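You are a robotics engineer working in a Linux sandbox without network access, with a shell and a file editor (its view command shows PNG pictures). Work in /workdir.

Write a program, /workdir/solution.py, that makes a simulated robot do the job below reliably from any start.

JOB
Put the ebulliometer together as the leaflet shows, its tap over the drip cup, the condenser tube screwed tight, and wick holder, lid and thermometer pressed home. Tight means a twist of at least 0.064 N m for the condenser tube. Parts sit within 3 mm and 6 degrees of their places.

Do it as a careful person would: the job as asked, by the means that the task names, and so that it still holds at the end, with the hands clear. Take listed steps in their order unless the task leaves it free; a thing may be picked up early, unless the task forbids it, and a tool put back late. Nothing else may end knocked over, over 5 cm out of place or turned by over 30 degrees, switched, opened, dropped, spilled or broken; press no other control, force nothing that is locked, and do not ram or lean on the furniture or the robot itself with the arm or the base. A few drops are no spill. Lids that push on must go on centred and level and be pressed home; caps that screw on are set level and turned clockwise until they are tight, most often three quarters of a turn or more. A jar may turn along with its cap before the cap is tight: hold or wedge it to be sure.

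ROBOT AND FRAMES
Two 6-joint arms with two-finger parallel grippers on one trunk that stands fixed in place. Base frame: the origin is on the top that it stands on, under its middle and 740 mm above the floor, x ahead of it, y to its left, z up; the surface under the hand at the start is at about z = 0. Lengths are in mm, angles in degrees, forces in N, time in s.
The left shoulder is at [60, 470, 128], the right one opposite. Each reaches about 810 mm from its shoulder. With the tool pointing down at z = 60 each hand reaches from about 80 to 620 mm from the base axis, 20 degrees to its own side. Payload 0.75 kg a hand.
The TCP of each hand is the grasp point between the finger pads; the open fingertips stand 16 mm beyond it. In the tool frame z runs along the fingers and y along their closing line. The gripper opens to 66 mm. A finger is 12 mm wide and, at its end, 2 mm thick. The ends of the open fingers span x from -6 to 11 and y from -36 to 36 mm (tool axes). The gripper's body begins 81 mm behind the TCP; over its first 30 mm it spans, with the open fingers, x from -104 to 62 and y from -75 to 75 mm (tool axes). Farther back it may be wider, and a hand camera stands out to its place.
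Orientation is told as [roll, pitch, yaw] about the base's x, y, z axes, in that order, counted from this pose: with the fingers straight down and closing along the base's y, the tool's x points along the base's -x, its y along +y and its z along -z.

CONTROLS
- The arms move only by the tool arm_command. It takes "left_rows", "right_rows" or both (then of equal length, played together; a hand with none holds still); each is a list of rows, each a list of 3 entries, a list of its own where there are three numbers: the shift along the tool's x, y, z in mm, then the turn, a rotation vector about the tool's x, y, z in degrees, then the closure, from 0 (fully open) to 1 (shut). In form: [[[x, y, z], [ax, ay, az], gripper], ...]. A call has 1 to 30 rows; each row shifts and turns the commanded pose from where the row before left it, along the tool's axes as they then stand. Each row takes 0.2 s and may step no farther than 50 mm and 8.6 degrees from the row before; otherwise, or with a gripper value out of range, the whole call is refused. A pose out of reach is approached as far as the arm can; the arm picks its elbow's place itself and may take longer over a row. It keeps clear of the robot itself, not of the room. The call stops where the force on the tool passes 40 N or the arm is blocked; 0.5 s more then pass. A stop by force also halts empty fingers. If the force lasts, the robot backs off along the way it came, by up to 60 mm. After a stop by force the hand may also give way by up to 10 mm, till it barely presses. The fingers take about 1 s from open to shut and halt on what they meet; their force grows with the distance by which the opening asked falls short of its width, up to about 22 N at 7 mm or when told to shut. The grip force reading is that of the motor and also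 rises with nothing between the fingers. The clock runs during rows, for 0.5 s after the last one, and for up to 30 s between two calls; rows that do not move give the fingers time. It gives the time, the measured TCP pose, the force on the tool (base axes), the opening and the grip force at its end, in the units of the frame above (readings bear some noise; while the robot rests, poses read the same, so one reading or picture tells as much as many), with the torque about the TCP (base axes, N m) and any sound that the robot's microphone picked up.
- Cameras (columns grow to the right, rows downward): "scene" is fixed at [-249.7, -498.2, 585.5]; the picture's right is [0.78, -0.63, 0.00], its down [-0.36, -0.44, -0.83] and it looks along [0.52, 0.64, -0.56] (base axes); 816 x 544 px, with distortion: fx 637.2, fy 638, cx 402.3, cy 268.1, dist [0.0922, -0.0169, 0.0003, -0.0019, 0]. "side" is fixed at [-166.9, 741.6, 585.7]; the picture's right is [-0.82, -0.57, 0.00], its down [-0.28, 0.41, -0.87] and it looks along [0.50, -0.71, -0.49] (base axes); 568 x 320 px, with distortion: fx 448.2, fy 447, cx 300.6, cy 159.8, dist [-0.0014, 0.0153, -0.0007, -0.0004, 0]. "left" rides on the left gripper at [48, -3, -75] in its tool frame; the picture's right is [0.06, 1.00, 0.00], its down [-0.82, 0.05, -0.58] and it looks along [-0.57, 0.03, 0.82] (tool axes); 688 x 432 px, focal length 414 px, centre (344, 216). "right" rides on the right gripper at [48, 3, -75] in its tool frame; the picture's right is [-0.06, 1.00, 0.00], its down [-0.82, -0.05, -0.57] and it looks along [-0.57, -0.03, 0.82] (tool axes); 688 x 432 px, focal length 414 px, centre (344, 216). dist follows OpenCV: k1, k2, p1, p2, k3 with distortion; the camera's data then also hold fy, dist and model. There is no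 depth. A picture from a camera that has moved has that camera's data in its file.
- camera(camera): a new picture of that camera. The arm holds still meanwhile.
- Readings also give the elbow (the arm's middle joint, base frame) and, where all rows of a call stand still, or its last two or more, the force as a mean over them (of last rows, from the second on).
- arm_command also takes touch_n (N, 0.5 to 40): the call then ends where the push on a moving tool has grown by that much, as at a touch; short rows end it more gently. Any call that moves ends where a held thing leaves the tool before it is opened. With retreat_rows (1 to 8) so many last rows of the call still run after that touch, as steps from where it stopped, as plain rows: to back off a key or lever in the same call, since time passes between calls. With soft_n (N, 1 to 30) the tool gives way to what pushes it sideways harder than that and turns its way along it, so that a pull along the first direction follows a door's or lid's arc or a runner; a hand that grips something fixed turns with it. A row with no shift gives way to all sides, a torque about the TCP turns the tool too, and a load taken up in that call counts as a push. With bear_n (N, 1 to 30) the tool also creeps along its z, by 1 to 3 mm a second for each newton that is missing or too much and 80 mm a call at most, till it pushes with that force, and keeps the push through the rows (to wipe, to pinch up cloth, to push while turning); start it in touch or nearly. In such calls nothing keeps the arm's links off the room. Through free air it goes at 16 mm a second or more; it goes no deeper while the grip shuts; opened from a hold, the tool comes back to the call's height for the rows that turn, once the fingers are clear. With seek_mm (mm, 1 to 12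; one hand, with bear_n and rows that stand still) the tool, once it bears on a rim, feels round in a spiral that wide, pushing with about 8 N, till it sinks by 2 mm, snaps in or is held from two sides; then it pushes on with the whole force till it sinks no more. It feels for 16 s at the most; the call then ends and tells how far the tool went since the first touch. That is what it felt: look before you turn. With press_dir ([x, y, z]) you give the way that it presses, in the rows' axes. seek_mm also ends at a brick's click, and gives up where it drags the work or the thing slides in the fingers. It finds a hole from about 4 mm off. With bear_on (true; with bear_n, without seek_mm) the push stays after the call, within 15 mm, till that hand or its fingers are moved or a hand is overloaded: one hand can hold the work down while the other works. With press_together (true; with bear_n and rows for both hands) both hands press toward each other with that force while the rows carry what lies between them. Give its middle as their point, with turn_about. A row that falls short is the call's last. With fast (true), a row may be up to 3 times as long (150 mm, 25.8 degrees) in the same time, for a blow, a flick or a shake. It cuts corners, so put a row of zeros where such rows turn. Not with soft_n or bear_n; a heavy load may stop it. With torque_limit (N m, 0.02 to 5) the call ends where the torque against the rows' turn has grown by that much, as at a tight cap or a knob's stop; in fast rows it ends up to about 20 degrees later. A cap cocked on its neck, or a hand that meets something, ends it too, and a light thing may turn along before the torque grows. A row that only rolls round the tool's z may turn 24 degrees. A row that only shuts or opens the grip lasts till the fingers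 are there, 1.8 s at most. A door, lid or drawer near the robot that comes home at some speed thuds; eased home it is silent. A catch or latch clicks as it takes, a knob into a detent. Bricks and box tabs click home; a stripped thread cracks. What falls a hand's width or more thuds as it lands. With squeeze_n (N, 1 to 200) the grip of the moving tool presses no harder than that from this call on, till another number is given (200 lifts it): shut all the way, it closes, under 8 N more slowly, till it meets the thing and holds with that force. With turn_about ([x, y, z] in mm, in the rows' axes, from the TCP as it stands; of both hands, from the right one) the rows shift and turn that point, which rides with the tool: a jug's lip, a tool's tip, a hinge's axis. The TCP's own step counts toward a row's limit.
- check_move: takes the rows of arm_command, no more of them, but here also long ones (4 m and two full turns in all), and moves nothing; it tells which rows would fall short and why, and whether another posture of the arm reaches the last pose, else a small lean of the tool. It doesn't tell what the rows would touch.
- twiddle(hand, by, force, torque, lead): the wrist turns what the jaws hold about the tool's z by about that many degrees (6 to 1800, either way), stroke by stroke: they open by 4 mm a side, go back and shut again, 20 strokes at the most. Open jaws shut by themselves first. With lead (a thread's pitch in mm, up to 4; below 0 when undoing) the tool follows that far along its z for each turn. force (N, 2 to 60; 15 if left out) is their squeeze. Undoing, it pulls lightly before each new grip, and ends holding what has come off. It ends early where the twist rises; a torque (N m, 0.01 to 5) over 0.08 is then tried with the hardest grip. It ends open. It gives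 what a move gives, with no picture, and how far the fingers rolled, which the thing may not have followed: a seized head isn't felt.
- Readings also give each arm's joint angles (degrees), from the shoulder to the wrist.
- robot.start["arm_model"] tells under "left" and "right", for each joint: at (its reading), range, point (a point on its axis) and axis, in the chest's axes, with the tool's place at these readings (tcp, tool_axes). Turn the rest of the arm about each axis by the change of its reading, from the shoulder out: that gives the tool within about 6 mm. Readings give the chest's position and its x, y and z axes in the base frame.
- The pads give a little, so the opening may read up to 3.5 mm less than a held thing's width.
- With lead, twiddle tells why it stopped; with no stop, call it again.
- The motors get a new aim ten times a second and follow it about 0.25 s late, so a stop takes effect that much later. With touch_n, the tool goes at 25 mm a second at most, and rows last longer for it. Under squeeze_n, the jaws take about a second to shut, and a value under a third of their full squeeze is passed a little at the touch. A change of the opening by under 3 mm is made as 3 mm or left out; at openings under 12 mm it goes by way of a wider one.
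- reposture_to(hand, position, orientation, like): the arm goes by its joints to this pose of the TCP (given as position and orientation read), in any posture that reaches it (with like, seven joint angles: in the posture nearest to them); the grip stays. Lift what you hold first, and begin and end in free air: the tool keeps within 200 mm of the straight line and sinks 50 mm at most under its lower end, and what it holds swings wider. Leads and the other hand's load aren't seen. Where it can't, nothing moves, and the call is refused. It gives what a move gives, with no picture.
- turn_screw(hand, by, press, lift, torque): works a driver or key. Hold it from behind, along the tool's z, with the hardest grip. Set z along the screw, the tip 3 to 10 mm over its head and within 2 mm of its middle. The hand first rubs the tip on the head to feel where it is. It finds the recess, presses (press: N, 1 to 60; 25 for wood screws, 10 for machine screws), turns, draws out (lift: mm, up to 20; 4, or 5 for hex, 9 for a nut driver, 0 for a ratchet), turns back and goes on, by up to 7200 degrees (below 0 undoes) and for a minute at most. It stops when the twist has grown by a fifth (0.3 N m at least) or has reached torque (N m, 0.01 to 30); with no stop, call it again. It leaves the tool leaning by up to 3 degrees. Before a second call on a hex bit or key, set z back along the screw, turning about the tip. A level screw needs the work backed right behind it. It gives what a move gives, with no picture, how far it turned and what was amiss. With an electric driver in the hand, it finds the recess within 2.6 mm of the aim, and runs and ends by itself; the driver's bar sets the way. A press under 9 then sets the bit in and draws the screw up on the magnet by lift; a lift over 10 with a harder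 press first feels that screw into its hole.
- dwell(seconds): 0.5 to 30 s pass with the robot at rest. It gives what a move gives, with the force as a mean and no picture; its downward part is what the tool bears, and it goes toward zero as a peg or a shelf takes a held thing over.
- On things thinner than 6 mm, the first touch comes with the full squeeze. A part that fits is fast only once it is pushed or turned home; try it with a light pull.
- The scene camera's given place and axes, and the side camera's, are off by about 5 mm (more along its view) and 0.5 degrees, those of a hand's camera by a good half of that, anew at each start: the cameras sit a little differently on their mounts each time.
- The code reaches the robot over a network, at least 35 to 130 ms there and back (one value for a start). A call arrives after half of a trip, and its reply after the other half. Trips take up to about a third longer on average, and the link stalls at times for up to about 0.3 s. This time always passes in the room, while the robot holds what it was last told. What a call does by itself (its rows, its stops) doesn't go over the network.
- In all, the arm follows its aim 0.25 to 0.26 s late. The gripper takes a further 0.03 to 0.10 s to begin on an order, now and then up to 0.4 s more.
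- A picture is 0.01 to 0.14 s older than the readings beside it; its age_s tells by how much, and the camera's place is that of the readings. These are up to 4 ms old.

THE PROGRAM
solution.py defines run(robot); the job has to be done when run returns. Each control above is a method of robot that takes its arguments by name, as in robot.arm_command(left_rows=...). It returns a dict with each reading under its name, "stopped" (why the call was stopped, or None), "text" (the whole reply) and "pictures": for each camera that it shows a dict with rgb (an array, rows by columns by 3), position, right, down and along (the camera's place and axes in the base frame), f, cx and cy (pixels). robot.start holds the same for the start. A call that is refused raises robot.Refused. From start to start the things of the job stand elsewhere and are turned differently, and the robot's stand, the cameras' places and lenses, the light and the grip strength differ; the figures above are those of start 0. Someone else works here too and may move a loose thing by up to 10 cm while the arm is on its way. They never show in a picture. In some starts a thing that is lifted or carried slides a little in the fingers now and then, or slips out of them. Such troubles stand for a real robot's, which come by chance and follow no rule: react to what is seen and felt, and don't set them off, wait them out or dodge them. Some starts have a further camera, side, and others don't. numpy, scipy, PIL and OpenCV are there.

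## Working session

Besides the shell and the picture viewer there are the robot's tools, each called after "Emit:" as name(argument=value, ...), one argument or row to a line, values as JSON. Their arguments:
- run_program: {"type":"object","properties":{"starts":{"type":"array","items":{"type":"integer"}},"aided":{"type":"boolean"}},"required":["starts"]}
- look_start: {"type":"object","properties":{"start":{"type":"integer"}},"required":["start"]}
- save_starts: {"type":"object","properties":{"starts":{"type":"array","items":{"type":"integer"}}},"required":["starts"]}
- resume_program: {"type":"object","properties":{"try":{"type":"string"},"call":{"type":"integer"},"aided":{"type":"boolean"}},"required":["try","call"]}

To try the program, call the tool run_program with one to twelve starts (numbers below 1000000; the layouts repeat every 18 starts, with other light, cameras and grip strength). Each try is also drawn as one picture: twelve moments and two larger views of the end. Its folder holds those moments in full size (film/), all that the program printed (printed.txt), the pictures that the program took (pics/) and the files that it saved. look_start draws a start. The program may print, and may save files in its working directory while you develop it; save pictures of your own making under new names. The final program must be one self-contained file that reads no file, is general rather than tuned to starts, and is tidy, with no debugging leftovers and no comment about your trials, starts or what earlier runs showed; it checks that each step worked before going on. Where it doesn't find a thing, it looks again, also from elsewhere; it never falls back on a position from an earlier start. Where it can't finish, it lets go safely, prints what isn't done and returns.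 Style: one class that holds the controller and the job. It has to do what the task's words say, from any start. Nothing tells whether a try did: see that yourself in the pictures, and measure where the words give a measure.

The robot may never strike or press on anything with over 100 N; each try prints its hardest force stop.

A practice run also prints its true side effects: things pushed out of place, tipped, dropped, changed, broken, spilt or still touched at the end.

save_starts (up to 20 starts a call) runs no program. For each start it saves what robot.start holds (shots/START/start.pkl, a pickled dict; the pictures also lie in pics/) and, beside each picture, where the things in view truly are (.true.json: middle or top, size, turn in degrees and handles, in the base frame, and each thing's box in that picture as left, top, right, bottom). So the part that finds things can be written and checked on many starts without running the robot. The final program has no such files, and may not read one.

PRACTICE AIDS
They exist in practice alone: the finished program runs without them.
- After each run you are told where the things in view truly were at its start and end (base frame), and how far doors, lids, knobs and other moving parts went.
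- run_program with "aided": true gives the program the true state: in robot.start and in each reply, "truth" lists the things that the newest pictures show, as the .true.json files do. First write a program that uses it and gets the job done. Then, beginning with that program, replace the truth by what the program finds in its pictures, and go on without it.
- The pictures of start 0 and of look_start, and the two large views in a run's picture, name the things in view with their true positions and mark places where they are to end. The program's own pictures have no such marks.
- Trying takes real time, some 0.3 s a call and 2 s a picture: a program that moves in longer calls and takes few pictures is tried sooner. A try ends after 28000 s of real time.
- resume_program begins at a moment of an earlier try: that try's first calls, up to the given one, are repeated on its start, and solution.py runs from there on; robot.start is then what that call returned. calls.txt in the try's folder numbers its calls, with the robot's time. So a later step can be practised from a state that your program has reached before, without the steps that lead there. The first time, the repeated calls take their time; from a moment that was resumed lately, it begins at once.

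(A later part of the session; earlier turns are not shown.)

```bash
cd /workdir; ls; ls tools exp runs; wc -l tools/* exp/*; cat tools/vis.py
```

```text
exp
pics
runs
shots
solution.py
start0
tools
view
exp:
base.py
base2.py

runs:
002_start0
003_start0
004_start0
004_start5
005_start10
005_start16
006_start10

tools:
armfit.py
ba.py
ba2.py
crop.py
dims.json
kin.py
layouts.py
ov.py
parts.py
plot.py
rect.py
sheet.py
vis.py
   38 tools/armfit.py
   83 tools/ba.py
   16 tools/ba2.py
   10 tools/crop.py
    4 tools/dims.json
   29 tools/kin.py
   16 tools/layouts.py
    8 tools/ov.py
   64 tools/parts.py
   15 tools/plot.py
   19 tools/rect.py
   14 tools/sheet.py
  133 tools/vis.py
   36 exp/base.py
   41 exp/base2.py
  526 total
import numpy as np, cv2
from scipy.spatial.transform import Rotation as Rot
def rot(v): return Rot.from_rotvec(v).as_matrix()
def pose(p=(0,0,0),R=np.eye(3)):
    T=np.eye(4);T[:3,:3]=R;T[:3,3]=p;return T
def rz(a): return rot([0,0,np.radians(a)])
def inv(T): return pose(-T[:3,:3].T@T[:3,3],T[:3,:3].T)
def app(T,X): return X@T[:3,:3].T+T[:3,3]
def tw(v): return pose(v[:3],rot(v[3:]))
def unit(v): return v/np.maximum(np.linalg.norm(v,axis=-1,keepdims=True),1e-12)
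class Shape:
    def __init__(s): s.E=[];s.S=[];s.lab=[]
    def add(s,P,T,rho,lab):
        s.E.append(np.c_[P,np.broadcast_to(T,P.shape),np.full(len(P),rho)]); s.lab+=[lab]*len(P)
    def ring(s,r,z,at=(0,0),n=48,arc=(0,360),lab=''):
        a=np.radians(arc[0]+(np.arange(n)+.5)/n*(arc[1]-arc[0]));c,d=np.cos(a),np.sin(a)
        s.add(np.c_[at[0]+r*c,at[1]+r*d,z+0*c],np.c_[-d,c,0*c],0,lab);return s
    def line(s,a,b,n=10,rho=0,lab=''):
        a=np.array(a,float);b=np.array(b,float);P=a+((np.arange(n)+.5)/n)[:,None]*(b-a)
        for r in ([rho,-rho] if rho else [0]): s.add(P,unit(b-a),r,lab)
        return s
    def limb(s,r,z0,z1,at=(0,0),n=8,lab=''): return s.line([*at,z0],[*at,z1],n,r,lab)
    def lathe(s,outer,inner=None,at=(0,0),slot=None): s.S.append(('l',np.array(outer,float),None if inner is None else np.array(inner,float),np.array(at,float),slot));return s
    def box(s,lo,hi): s.S.append(('b',np.array(lo,float),np.array(hi,float)));return s
    def done(s):
        s.E=np.vstack(s.E);s.lab=np.array(s.lab);m=abs(s.E[:,6:7])+1
        s.lo=(s.E[:,:3]-m).min(0);s.hi=(s.E[:,:3]+m).max(0)
        for q in s.S:
            if q[0]=='b': s.lo=np.minimum(s.lo,q[1]);s.hi=np.maximum(s.hi,q[2])
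            else:
                r=q[1][:,0].max();s.lo=np.minimum(s.lo,[*(q[3]-r),q[1][0,1]]);s.hi=np.maximum(s.hi,[*(q[3]+r),q[1][-1,1]])
        return s
    def inside(s,X,m=.15):
        o=np.zeros(X.shape[:-1],bool);z=X[...,2]
        for q in s.S:
            if q[0]=='b': o|=((X>q[1]+m)&(X<q[2]-m)).all(-1)
            else:
                _,out,inn,at,slot=q;r=np.hypot(X[...,0]-at[0],X[...,1]-at[1])
                k=(z>out[0,1]+m)&(z<out[-1,1]-m)&(r<np.interp(z,out[:,1],out[:,0])-m)
                if inn is not None: k&=r>np.interp(z,inn[:,1],inn[:,0])+m
                if slot: k&=abs(X[...,0])>-X[...,1]*np.tan(np.radians(slot))
                o|=k
        return o
    def hides(s,X,eye):
        d=eye-X;L=np.linalg.norm(d,axis=1);d=d/L[:,None];d[abs(d)<1e-9]=1e-9
        a=(s.lo-X)/d;b=(s.hi-X)/d;t0=np.maximum(np.minimum(a,b).max(1),.6);t1=np.minimum(np.maximum(a,b).min(1),L)
        k=t1>t0;o=np.zeros(len(X),bool)
        if k.any():
            t=t0[k,None]+(t1-t0)[k,None]*np.linspace(0,1,48)**1.5
            o[k]=s.inside(X[k,None]+t[...,None]*d[k,None]).any(1)
        return o
    def points(s,eye):
        P,T,rho=s.E[:,:3],s.E[:,3:6],s.E[:,6:7]
        v=eye-P;v=v-(v*T).sum(1,keepdims=True)*T;d=np.linalg.norm(v,axis=1,keepdims=True)+1e-9;v=v/d
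        k=np.minimum(abs(rho)/d,1)
        return P+rho*np.sqrt(1-k*k)*np.cross(T,v)+abs(rho)*k*v,T
class View:
    def __init__(s,p):
        s.rgb=p['rgb'];s.f=np.array([p['f'],p.get('fy',p['f'])]);s.c=np.array([p['cx'],p['cy']])-.5
        s.read=pose(p['position'],Rot.from_matrix(np.c_[p['right'],p['down'],p['along']]).as_matrix());s.T=s.read.copy()
        if 'dist' in p:
            K=np.array([[s.f[0],0,s.c[0]],[0,s.f[1],s.c[1]],[0,0,1]]);s.rgb=cv2.undistort(s.rgb,K,np.array(p['dist'],float))
        g=np.log(cv2.GaussianBlur(s.rgb.astype(np.float32),(0,0),.7)+16)
        s.feat=np.dstack([g.mean(2),1.5*(g[...,0]-g[...,1]),1.0*(.5*g[...,0]+.5*g[...,1]-g[...,2])]).astype(np.float32)
        s.h,s.w=s.rgb.shape[:2];s.free=np.zeros((s.h,s.w),np.uint8);s.free[3:-3,3:-3]=1
    def proj(s,Xc): return Xc[...,:2]/np.maximum(Xc[...,2:],1e-6)*s.f+s.c
    def ok(s,u):
        i=np.clip(np.rint(u),0,[s.w-1,s.h-1]).astype(int);return s.free[i[...,1],i[...,0]]>0
    def edges(s,sh,T,others=()):
        """visible edge samples: idx, X(cam), u, n"""
        M=inv(s.T)@T;eye=inv(M)[:3,3];X,D=sh.points(eye);Xc=app(M,X);u=s.proj(Xc)
        i=np.flatnonzero((Xc[:,2]>20)&s.ok(u))
        if len(i): i=i[~sh.hides(X[i],eye)]
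        for so,To in others:
            if len(i): A=inv(To)@T;i=i[~so.hides(app(A,X[i]),app(A,eye))]
        t=unit(s.proj(Xc[i]+.1*D[i]@M[:3,:3].T)-u[i])
        return i,Xc[i],u[i],np.c_[-t[:,1],t[:,0]]
    def profile(s,u,n,R,step=.5):
        k=np.arange(-R-step,R+step*1.01,step);t=np.c_[n[:,1],-n[:,0]];acc=0
        for a in(-1.5,0,1.5):
            q=((u+a*t)[:,None]+k[None,:,None]*n[:,None]).astype(np.float32)
            acc=acc+cv2.remap(s.feat,q[...,0],q[...,1],cv2.INTER_CUBIC,borderMode=cv2.BORDER_REPLICATE)/3
            if a==0: ok=s.ok(q)
        g=(acc[:,2:]-acc[:,:-2])/(2*step)
        return k[1:-1],np.linalg.norm(g,axis=2)*ok[:,1:-1],g
    def match(s,u,n,sig,g0=.03):
        k,g,_=s.profile(u,n,np.ceil(3*sig)+1)
        a,b,c=g[:,:-2],g[:,1:-1],g[:,2:];pk=(b>a)&(b>=c)&(a>0)&(c>0)
        d=k[1:-1]+.25*(a-c)/np.minimum(a-2*b+c,-1e-9)*pk
        w=pk*b*b/(b*b+g0*g0)*np.exp(-.5*(d/sig)**2)
        W=w.sum(1);return (w*d).sum(1)/(W+1e-9),W/(W+.15)*np.minimum(w.max(1)*3,1)
    def grad(s,Xc,n):
        a=n*s.f/Xc[:,2:];return np.c_[a,-(a*Xc[:,:2]).sum(1)/Xc[:,2]]
def fingermask(views):
    g=np.max([cv2.GaussianBlur(v.rgb.mean(2),(0,0),1) for v in views],0)
    return cv2.dilate((g<95).astype(np.uint8),np.ones((7,7)))
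def draw(v,world,sc=2):
    im=cv2.resize((255*(v.rgb[...,::-1]/255.)**.75).astype(np.uint8),None,fx=sc,fy=sc,interpolation=cv2.INTER_CUBIC)
    for n,(sh,T) in world.items():
        i,Xc,u,nn=v.edges(sh,T,[w for m,w in world.items() if m!=n])
        for q in u: cv2.circle(im,tuple(np.rint(((q+.5)*sc-.5)*8).astype(int)),7,(255,0,255),-1,cv2.LINE_AA,3)
    return im
NB=12
def chamfer(v):
    if hasattr(v,'dt'): return v.dt
    f=cv2.GaussianBlur(v.feat,(0,0),.7);gx=cv2.Sobel(f,-1,1,0,scale=1/8);gy=cv2.Sobel(f,-1,0,1,scale=1/8)
    a,b,c=(gx*gx).sum(2),(gx*gy).sum(2),(gy*gy).sum(2);th=.5*np.arctan2(2*b,a-c);m=np.sqrt(.5*(a+c+np.hypot(a-c,2*b)))
    t=max(.012,3*np.median(m))
    e=(cv2.Canny((m*np.cos(th)*4000).astype(np.int16),(m*np.sin(th)*4000).astype(np.int16),t*4000,1.6*t*4000,L2gradient=True)>0)&(v.free>0)
    v.emap=e
    v.dt=np.stack([cv2.distanceTransform((~(e&(np.cos(2*(th-k*np.pi/NB))>np.cos(np.radians(36))))).astype(np.uint8),cv2.DIST_L2,3) for k in range(NB)])
    return v.dt
def score(v,Xc,n,xi,sig):
    """Xc (N,3), xi (K,6) twists in camera frame"""
    dt=chamfer(v);R=Rot.from_rotvec(xi[:,3:]).as_matrix();u=v.proj(Xc@R.transpose(0,2,1)+xi[:,None,:3])
    i=np.clip(np.rint(u),0,[v.w-1,v.h-1]).astype(int);b=np.rint(np.arctan2(n[:,1],n[:,0])/np.pi*NB).astype(int)%NB
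    s=np.exp(-.5*(dt[b,i[...,1],i[...,0]]/sig)**2)
    return np.where(v.free[i[...,1],i[...,0]]>0,s,.3).mean(1)
def jac(v,Xc,n):
    g=v.grad(Xc,n);return np.c_[g,np.cross(Xc,g)]
def search(v,Xc,n,C,rng,K=3000,top=6):
    Lc=np.linalg.cholesky(C+1e-12*np.eye(6));k=rng.permutation(len(Xc))[:200];Xc,n=Xc[k],n[k]
    J=jac(v,Xc,n)@Lc;H=J.T@J/len(J);z=rng.normal(size=(K,6))*1.2
    for sig in(6,4,2.7,1.8,1.3):
        s=score(v,Xc,n,z@Lc.T,sig)-.004*(z*z).sum(1);o=np.argsort(-s)[:K//12];z=z[o]
        if sig==1.3: break
        Q=np.linalg.cholesky(np.linalg.inv(H/(.35*sig)**2+4*np.eye(6)))
        z=np.r_[z,np.repeat(z,5,0)+rng.normal(size=(5*len(z),6))@Q.T]
    out=[]
    for q in z:
        if all((q-p)@H@(q-p)>4 for p in out): out.append(q)
        if len(out)==top: break
    return np.array(out)@Lc.T
```

```bash
cd /workdir; cat tools/parts.py; cat tools/dims.json; cat exp/base2.py; cat tools/ba.py
```

```text
from vis import *
import json,os
D0=dict(pz=14,pf=2.5,pr=6,px=65,py=75,Ay=15,Ao=24.2,Ai=22.4,Ab=20.8,Az=26,Abz=24.2,Aw=25.3,By=-48,Bo=22,Bi=20.2,Bb=18.5,Bz=22,Bbz=20.3,Kx=6.1,Ky0=-11,Ky1=-20.5,Kz=26,
 Lr=19,Lz=18,Ls=16,Lsz=22,Ln=9,Lh=6.4,Lb=5,Lbz=32.5,Lt=34,L0=18.5,
 Ur=16.5,Ui=14.7,U0=15,Uz=38,
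 Cr=29,Ci=26.3,Cz=75,Ca=19,
 Or=29,Oz=72,Ot=27,Otz=75,O0=22,O0z=0,O1z=16,Px=-12,Pr=9.2,Pi=6.5,Pz=88,Qx=19,Qr=7.6,Qi=5.5,Qz=93,Ty=-60,Tz=22,Tr=4,Hy=-58,Hz=38,Hx=10,Hr=2.8,
 Jr=18,Ji=15.3,Jz=62,Dr=21.5,Dz=13,Di=5.7,
 Wr=9.5,W0=11,W1=20,Ww=2.8,Wz=29,
 Nr=12,N0=12,N1=26,Nt=4.5,Nz=104,
 Mr=7.5,M0=18,M1=33,Mt=4,Mz=178,
 Gx=95,Gy=25,Gz=34,G0=3)
if os.path.exists('/workdir/tools/dims.json'): D0.update(json.load(open('/workdir/tools/dims.json')))
class NS:
    def __init__(s,d): s.__dict__.update(d)
def make(name,D=D0):
    d=NS(D);s=Shape()
    if name=='foot':
        for g in(1,-1):
            s.line([g*(d.px-d.pf),-66,d.pz-d.pf],[g*(d.px-d.pf),66,d.pz-d.pf],30,d.pf,'p');s.line([-56,g*(d.py-d.pf),d.pz-d.pf],[56,g*(d.py-d.pf),d.pz-d.pf],26,d.pf,'p')
        s.box([-d.px,-d.py,0],[d.px,d.py,d.pz-d.pf]).box([-d.px+d.pf,-d.py+d.pf,0],[d.px-d.pf,d.py-d.pf,d.pz]).box([-d.px+.75,-d.py+.75,0],[d.px-.75,d.py-.75,d.pz-.75])
        a=(0,d.Ay);s.ring(d.Ao,d.Az,a,lab='Ao').ring(d.Ai,d.Az,a,lab='Ai').ring(d.Ab,d.Abz,a,lab='Ab').ring(d.Aw,d.pz,a,lab='Aw').ring(d.Ab,d.pz,a,lab='Ab0').lathe([(d.Aw,d.pz),(d.Aw,d.Az-5),(d.Ao,d.Az)],[(d.Ab,d.Abz),(d.Ai,d.Az)],a)
        a=(0,d.By);s.ring(d.Bo,d.Bz,a,lab='Bo').ring(d.Bi,d.Bz,a,lab='Bi').ring(d.Bb,d.Bbz,a,lab='Bb').ring(d.Bo,d.pz,a,lab='Bo0').ring(d.Bb,d.pz,a,lab='Bb0').lathe([(d.Bo,d.pz),(d.Bo,d.Bz)],[(d.Bb,d.Bbz),(d.Bi,d.Bz)],a)
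        for g in(1,-1): s.line([g*d.Kx,d.Ky0,d.Kz],[g*d.Kx,d.Ky1,d.Kz],5,lab='K')
        s.line([-d.Kx,d.Ky1,d.Kz],[d.Kx,d.Ky1,d.Kz],5,lab='K').box([-d.Kx,d.Ky1,d.pz],[d.Kx,d.Ky0,d.Kz])
    if name=='lamp':
        s.ring(d.Lr,d.Lz,lab='Lr').ring(d.Ls,d.Lsz,lab='Ls').ring(d.Ln,d.Lsz,n=24,lab='Ln0').ring(d.Ln,d.Lt,n=32,lab='Ln').ring(d.Lh,d.Lt,n=24,lab='Lh').ring(d.Lb,d.Lbz,n=24,lab='Lb').ring(d.L0,0,lab='L0').limb(d.Lr,2,d.Lz).limb(d.Ln,d.Lsz,d.Lt,n=5)
        s.lathe([(d.L0,0),(d.Lr,1),(d.Lr,d.Lz),(d.Ls,d.Lsz),(d.Ln,d.Lsz+.01),(d.Ln,d.Lt)],[(-1,22),(d.Lb,22.01),(d.Lb,d.Lbz),(d.Lh,d.Lt)])
    if name=='cup':
        s.ring(d.Ur,d.Uz,lab='Ur').ring(d.Ui,d.Uz,lab='Ui').ring(d.U0,0,lab='U0').limb(d.Ur,6,d.Uz,n=12).lathe([(d.U0,0),(d.Ur,3),(d.Ur,d.Uz)],[(-1,2),(d.Ui,2.01)])
    if name=='chimney':
        arc=(-90+d.Ca,270-d.Ca)
        for r in(d.Cr,d.Ci): s.ring(r,d.Cz,n=60,arc=arc,lab='top').ring(r,0,n=48,arc=arc,lab='bot')
        s.limb(d.Cr,0,d.Cz,n=20)
        for a in np.radians(arc):
            for r in(d.Cr,d.Ci): s.line([r*np.cos(a),r*np.sin(a),0],[r*np.cos(a),r*np.sin(a),d.Cz],14,lab='slot')
        s.lathe([(d.Cr,0),(d.Cr,d.Cz)],[(d.Ci,0),(d.Ci,1)],slot=d.Ca)
    if name=='boiler':
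        s.ring(d.Or,d.Oz,n=60,lab='Or').ring(d.Ot,d.Otz,n=60,lab='Ot').ring(d.Or,d.O1z,lab='O1').ring(d.O0,0,lab='O0').limb(d.Or,d.O1z,d.Oz,n=16).lathe([(d.O0,0),(25,4),(25,d.O1z-.01),(d.Or,d.O1z),(d.Or,d.Oz),(d.Ot,d.Otz)])
        for x,r,i,z in((d.Px,d.Pr,d.Pi,d.Pz),(d.Qx,d.Qr,d.Qi,d.Qz)):
            a=(x,0);s.ring(r,z,a,32,lab='port').ring(i,z,a,24,lab='hole').ring(r,d.Otz,a,24,lab='pb').limb(r,d.Otz,z,a,5).lathe([(r,d.Otz),(r,z)],[(i-1.3,z-1.5),(i,z)],a)
        s.line([0,-31,d.Tz],[0,d.Ty+4,d.Tz],10,d.Tr,'tap').line([-d.Hx+2,d.Hy,d.Hz],[d.Hx-2,d.Hy,d.Hz],8,d.Hr,'handle')
    if name=='jacket':
        s.ring(d.Jr,d.Jz,lab='Jr').ring(d.Ji,d.Jz,lab='Ji').ring(d.Jr,0,lab='J0').limb(d.Jr,0,d.Jz,n=16).lathe([(d.Jr,0),(d.Jr,d.Jz)],[(5.5,3),(d.Ji,3.01)])
    if name=='lid':
        s.ring(d.Dr,d.Dz,lab='Dr').ring(d.Di,d.Dz,n=24,lab='Di').ring(d.Dr,0,lab='D0').limb(d.Dr,0,d.Dz,n=5).lathe([(d.Dr,0),(d.Dr,d.Dz)],[(d.Di,0),(d.Di,1)])
    if name=='wick':
        s.ring(d.Wr,d.W1,n=32,lab='W1').ring(d.Wr,d.W0,n=32,lab='W0').limb(d.Wr,d.W0,d.W1,n=4).limb(d.Ww,d.W1+2,d.Wz,n=4).ring(d.Ww,d.Wz,n=12).lathe([(4.5,0),(4.5,d.W0-.01),(d.Wr,d.W0),(d.Wr,d.W1),(d.Ww,d.W1+.01),(d.Ww,d.Wz)])
    if name=='tube':
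        s.ring(d.Nr,d.N1,n=32,lab='N1').ring(d.Nr,d.N0,n=32,lab='N0').limb(d.Nr,d.N0,d.N1,n=5).limb(d.Nt,d.N1,d.Nz-2,n=24).ring(d.Nt,d.Nz-1,n=16).lathe([(5,0),(5,d.N0-.01),(d.Nr,d.N0),(d.Nr,d.N1),(d.Nt,d.N1+.01),(d.Nt,d.Nz)])
    if name=='thermo':
        s.ring(d.Mr,d.M1,n=24,lab='M1').ring(d.Mr,d.M0,n=24,lab='M0').limb(d.Mr,d.M0,d.M1,n=5).limb(d.Mt,d.M1,d.Mz-2,n=40).ring(d.Mt,d.Mz-1,n=16).lathe([(3.5,0),(3.5,d.M0-.01),(d.Mr,d.M0),(d.Mr,d.M1),(d.Mt,d.M1+.01),(d.Mt,d.Mz)])
    if name=='rack':
        for g in(1,-1):
            for z in(d.G0,d.Gz): s.line([-d.Gx,g*d.Gy,z],[d.Gx,g*d.Gy,z],36).line([g*d.Gx,-d.Gy,z],[g*d.Gx,d.Gy,z],12)
            for k in(1,-1): s.line([g*d.Gx,k*d.Gy,d.G0],[g*d.Gx,k*d.Gy,d.Gz],8)
        s.box([-d.Gx,-d.Gy,0],[d.Gx,d.Gy,d.Gz])
    return s.done()
NAMES={'ebulliometer foot':'foot','spirit lamp':'lamp','slotted chimney':'chimney','copper boiler':'boiler','cooling jacket':'jacket','drip cup':'cup','wick holder':'wick','condenser tube':'tube','jacket lid':'lid','thermometer':'thermo','thermometer holder':'rack'}
def tpose(t):
    n=NAMES[t['name']];R=rz(t['yaw']);p=np.array([*t['centre'][:2],t['foot_top_z'][0]])
    if n=='boiler': p+=R@[0,BOFF,0]
    return pose(p,R)
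BOFF=17
{"pz":14,"pf":3,"Ay":21,"Ao":24,"Ai":22.2,"Ab":20.7,"Abz":23.5,"Aw":25,"By":-42,"Bo":20.8,"Bi":19.2,"Bb":17.5,"Bz":22,"Bbz":19.5,"Kx":5.9,"Ky0":-4.5,"Ky1":-13.2,"Kz":25.8,
"Lr":19,"Lz":17,"Ls":16,"Lsz":22,"Ln":9.5,"Lh":6.5,"Lb":5.3,"Lbz":31.7,"L0":18.6,"Ur":16.3,"Ui":14.2,"U0":14,"Cr":28.8,"Ci":26,"Ca":17.6,
"Or":29.2,"Oz":69.5,"Ot":27.3,"Otz":73,"O0":24,"O1z":15,"Px":-13,"Pr":9.4,"Pi":6.4,"Pz":87,"Qx":19,"Qr":8.2,"Qi":5.5,"Tz":12,"Tr":4.5,"Hy":-57,"Hz":27,"Hx":12,"Hr":2.5,
"Ji":14.8,"Dr":21.4,"Di":5.5,"Wr":9.4,"Ww":3.2,"Nr":11.4,"N0":12.5,"Nt":4.5,"G0":3.5}
import numpy as np, time, pickle, cv2
from scipy.spatial.transform import Rotation as Rot
R0=np.diag([-1.,1,-1])
def ori(rpy): return Rot.from_euler('xyz',rpy,degrees=True).as_matrix()@R0
def ax(k,a):
    c,s=np.cos(a),np.sin(a);R=np.eye(3);i,j=(k+1)%3,(k+2)%3;R[i,i]=R[j,j]=c;R[j,i]=s;R[i,j]=-s;return R
CT=np.array([[0,0,1.],[0,1,0],[-1,0,0]]);L1,A1,L2,L3=305.85,np.radians(11.23),300.,199.7
SG={'left':-1,'right':1};LIM=np.radians([[-175,175],[-104,70],[2,178],[-175,175],[-105,126],[-175,175]])
def fk(h,q):
    s=SG[h];R1=ax(2,s*q[0]);R3=R1@ax(1,q[1]+q[2]-np.pi/2);R=R3@ax(0,s*q[3])@ax(1,q[4])@ax(0,s*q[5])@CT
    return np.array([60,-470*s,128])+R1@ax(1,q[1]+A1)@[0,0,L1]+R3[:,0]*L2+R[:,2]*L3,R
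def ik(h,p,R):
    s=SG[h];w=p-R[:,2]*L3-[60,-470*s,128];d=np.linalg.norm(w)
    if d>L1+L2-1: return None
    a=np.arctan2(w[1],w[0]);el=np.arcsin(w[2]/d);q2=np.pi/2-el-np.arccos((L1*L1+d*d-L2*L2)/(2*L1*d))-A1
    fp=-el+np.arccos((L2*L2+d*d-L1*L1)/(2*L2*d));M=(ax(2,a)@ax(1,fp)).T@R@CT.T
    return np.array([s*a,q2,fp-q2+np.pi/2,s*np.arctan2(M[1,0],-M[2,0]),np.arccos(M[0,0]),s*np.arctan2(M[0,1],M[0,2])])
CAM={'left':np.array([48,-3,-75.]),'right':np.array([48,3,-75.])}
class C:
    def __init__(s,robot):
        s.r=robot; s.last=robot.start; s.log=[dict(kind='start',reply=robot.start)]; s.g={'left':0,'right':0}
        s.truth={t['name']:t for t in robot.start.get('truth',[])}
    def pose(s,h): return np.array(s.last[h+'_position']),ori(s.last[h+'_orientation'])
    def q(s,h): return ik(h,*s.pose(h))
    def send(s,h,poses,hold=0,**k):
        rows=[[list(map(float,a[1].T@(b[0]-a[0]))),list(map(float,Rot.from_matrix(a[1].T@b[1]).as_rotvec(degrees=True))),s.g[h]] for a,b in zip(poses,poses[1:])]+[[[0,0,0],[0,0,0],s.g[h]]]*hold
        for i in range(0,len(rows),30): s.last=s.r.arm_command(**{h+'_rows':rows[i:i+30]},**k)
        s.log.append(dict(kind='go',hand=h,p=poses[-1][0],R=poses[-1][1],reply=s.last))
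        if s.last['stopped']: print('stopped',s.last['stopped'])
    def goq(s,h,q):
        q0=s.q(h);P=[fk(h,q0+(q-q0)*t) for t in np.linspace(0,1,21)]
        n=int(np.ceil(20*max(max(np.linalg.norm(a[0]-b[0])/45,np.degrees(Rot.from_matrix(a[1].T@b[1]).magnitude())/8) for a,b in zip(P,P[1:]))))
        s.send(h,[fk(h,q0+(q-q0)*t) for t in np.linspace(0,1,n+1)])
    def go(s,h,p,R,**k):
        p0,Ra=s.pose(h);rv=Rot.from_matrix(Ra.T@R).as_rotvec();n=int(max(1,np.ceil(np.linalg.norm(p-p0)/40),np.ceil(np.degrees(np.linalg.norm(rv))/8)))
        s.send(h,[(p0+(p-p0)*t,Ra@Rot.from_rotvec(rv*t).as_matrix()) for t in np.linspace(0,1,n+1)],**k)
    def snap(s,h,tag=''):
        r=s.r.camera(camera=h); P=r['pictures'][h]
        s.log.append(dict(kind='pic',hand=h,tag=tag,pic=P,reply=s.last,truth=r.get('truth')))
        for t in r.get('truth',[]): s.truth[t['name']]=t
    def save(s): pickle.dump(s.log,open('log.pkl','wb'))
import sys,pickle;sys.path.insert(0,'tools')
from parts import *
from kin import *
np.set_printoptions(precision=2,suppress=True,linewidth=200)
rng=np.random.default_rng(0)
def adj(T):
    R,p=T[:3,:3],T[:3,3];A=np.zeros((6,6));A[:3,:3]=A[3:,3:]=R;A[:3,3:]=np.cross(p,R.T).T;return A
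def lg(T): return np.r_[T[:3,3],Rot.from_matrix(T[:3,:3]).as_rotvec()]
def load(run):
    L=pickle.load(open(run+'/log.pkl','rb'));pics=[e for e in L if e['kind']=='pic'];V=[]
    for e in pics:
        v=View(e['pic']);v.hand=e['hand'];v.e=e;r=e['reply']
        v.W={NAMES[t['name']]:t for t in e['truth'] if t['name'] in NAMES}
        if v.hand in('left','right'): v.tool=pose(r[v.hand+'_position'],ori(r[v.hand+'_orientation']));v.q=joints(r,v.hand)
        V.append(v)
    for h in('left','right'):
        w=[v for v in V if v.hand==h]
        if w:
            m=fingermask(w)
            for v in w: v.free[m>0]=0
    return L,V
def key(n,t): return (n,*t['centre'],t['yaw'])
def world(v,S,O): return {n:(S[n],O[key(n,t)]) for n,t in v.W.items()}
def alledges(v,W):
    o=[v.edges(sh,T,[w for m,w in W.items() if m!=n]) for n,(sh,T) in W.items()]
    return [np.concatenate([e[k] for e in o]) for k in(1,2,3)]
def align(v,W,C,sigs=(2,1.5,1.2,1)):
    T0=v.T.copy();Xc,u,n=alledges(v,W);best=(-9,T0)
    if len(Xc)<30: return 0
    for xi in search(v,Xc,n,C,rng):
        M=tw(xi)
        for sig in sigs:
            X=app(M,Xc);d,w=v.match(v.proj(X),n,sig);J=jac(v,X,n);Ci=np.linalg.inv(C);w=w/4
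            M=tw(np.linalg.solve(J.T@(J*w[:,None])+Ci,J.T@(w*d)-Ci@lg(M)))@M
        s=score(v,Xc,n,lg(M)[None],1.2)[0]
        if s>best[0]: best=(s,T0@inv(M))
    v.T=best[1];return best[0]
def ba(V,O,O0,D,free,sigs):
    keys=list(O);nv=len(V);no=len(keys);N=6*nv+3*no+len(free)
    for sig in sigs:
        S={n:make(n,D) for n in NAMES.values()};dS={}
        for j,f in enumerate(free):
            for n in S:
                s2=make(n,{**D,f:D[f]+.01})
                if abs(s2.E-S[n].E).max()>0: dS.setdefault(n,[]).append((j,s2))
        H=np.zeros((N,N));b=np.zeros(N);rs=[]
        for a,v in enumerate(V):
            W=world(v,S,O);v.info=np.zeros((6,6));v.nw=0
            for n,(sh,T) in W.items():
                i,Xc,u,nn=v.edges(sh,T,[w for m,w in W.items() if m!=n])
                if len(i)<5: continue
                d,w=v.match(u,nn,sig);w=w*np.minimum(1,(250/Xc[:,2])**2);J=jac(v,Xc,nn);M=inv(v.T)@T;rs.append(np.c_[d,w]);v.info+=J.T@(J*w[:,None]);v.nw+=w.sum()
                k=keys.index(key(n,v.W[n]));cols=list(range(6*a,6*a+6))+list(range(6*nv+3*k,6*nv+3*k+3));Js=[J,(J@adj(M))[:,[0,1,5]]]
                eye=inv(M)[:3,3];X0=sh.points(eye)[0][i]
                for j,s2 in dS.get(n,[]):
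                    Js.append((((s2.points(eye)[0][i]-X0)@M[:3,:3].T)*J[:,:3]).sum(1)[:,None]/.01);cols.append(6*nv+3*no+j)
                J=np.hstack(Js);H[np.ix_(cols,cols)]+=J.T@(J*w[:,None]);b[cols]+=J.T@(w*d)
            Ci=np.linalg.inv(v.C);sl=slice(6*a,6*a+6);H[sl,sl]+=Ci;b[sl]-=Ci@lg(inv(v.T)@v.read)
        for k,q in enumerate(keys):
            sl=slice(6*nv+3*k,6*nv+3*k+3);Ci=np.diag(1/np.array([.4,.4,.007])**2);H[sl,sl]+=Ci;b[sl]-=Ci@lg(inv(O0[q])@O[q])[[0,1,5]]
        for j,f in enumerate(free):
            c=6*nv+3*no+j;p=PRI.get(f,(D0[f],2.));H[c,c]+=1/p[1]**2;b[c]-=(D[f]-p[0])/p[1]**2
        x=np.linalg.solve(H,b);rs=np.vstack(rs);print('sig',sig,'rms',np.sqrt((rs[:,0]**2*rs[:,1]).sum()/rs[:,1].sum()).round(3),'w',rs[:,1].mean().round(3))
        for a,v in enumerate(V): v.T=v.T@inv(tw(x[6*a:6*a+6]))
        for k,q in enumerate(keys): e=x[6*nv+3*k:][:3];O[q]=O[q]@tw(np.array([e[0],e[1],0,0,0,e[2]]))
        for j,f in enumerate(free): D[f]+=x[6*nv+3*no+j]
    return S,np.sqrt(np.diag(np.linalg.inv(H)))
PRI=dict(px=(65,.05),py=(75,.05),Gx=(95,.1),Gy=(25,.1),Gz=(34,.2),Az=(26,.3),Lt=(34,.3),Uz=(38,.3),Cz=(75,.3),Qz=(93,.3),Jz=(62,.3),Dz=(13,.3),Wz=(29,.5),Nz=(104,.5),Mz=(178,.5))
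def prior(v,mm=5,deg=3):
    if not hasattr(v,'tool'): return np.diag(np.r_[4,4,8,[.01]*3]**2)
    A=adj(inv(v.read)@v.tool);return A@np.diag(np.r_[[mm]*3,[np.radians(deg)]*3]**2)@A.T
def sheet(V,S,O,ks,sc=1.2,out='view/a.png'):
    ims=[draw(V[k],world(V[k],S,O),sc)[::-1,::-1] for k in ks];cv2.imwrite(out,np.vstack([np.hstack(ims[i:i+2]) for i in range(0,len(ims),2)]))
if __name__=='__main__':
    L,V=load(sys.argv[1]);D=dict(D0);S={n:make(n) for n in NAMES.values()}
    O={key(n,t):tpose(t) for v in V for n,t in v.W.items()};O0=dict(O)
    for k,v in enumerate(V):
        v.C=prior(v);s=align(v,world(v,S,O),v.C);print(k,v.hand,v.e['tag'],round(s,2),end='; ')
    S,sd=ba(V,O,O0,D,list(D),[2,2,2,1.5,1.5,1.5,1.2,1.2,1,1,1,1])
    print({k:(round(D[k],2),round(float(s),2)) for k,s in zip(D,sd[-len(D):])}.__repr__().replace('np.float64',''))
    for k,v in enumerate(V):
        E=v.T@inv(v.read)@v.tool;print(k,v.hand[0],np.degrees(v.q).round(0),E[:3,3]-v.tool[:3,3],np.degrees(lg(v.T@inv(v.read))[3:]),'tool',np.degrees(lg(inv(v.tool)@E)[3:]),np.degrees(np.sqrt(np.diag(np.linalg.inv(v.info+1e-6*np.eye(6)))[3:])).max().round(2))
    pickle.dump((D,O,[v.T for v in V]),open('view/ba.pkl','wb'));sheet(V,S,O,[1,10,15,20,26,32])
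```

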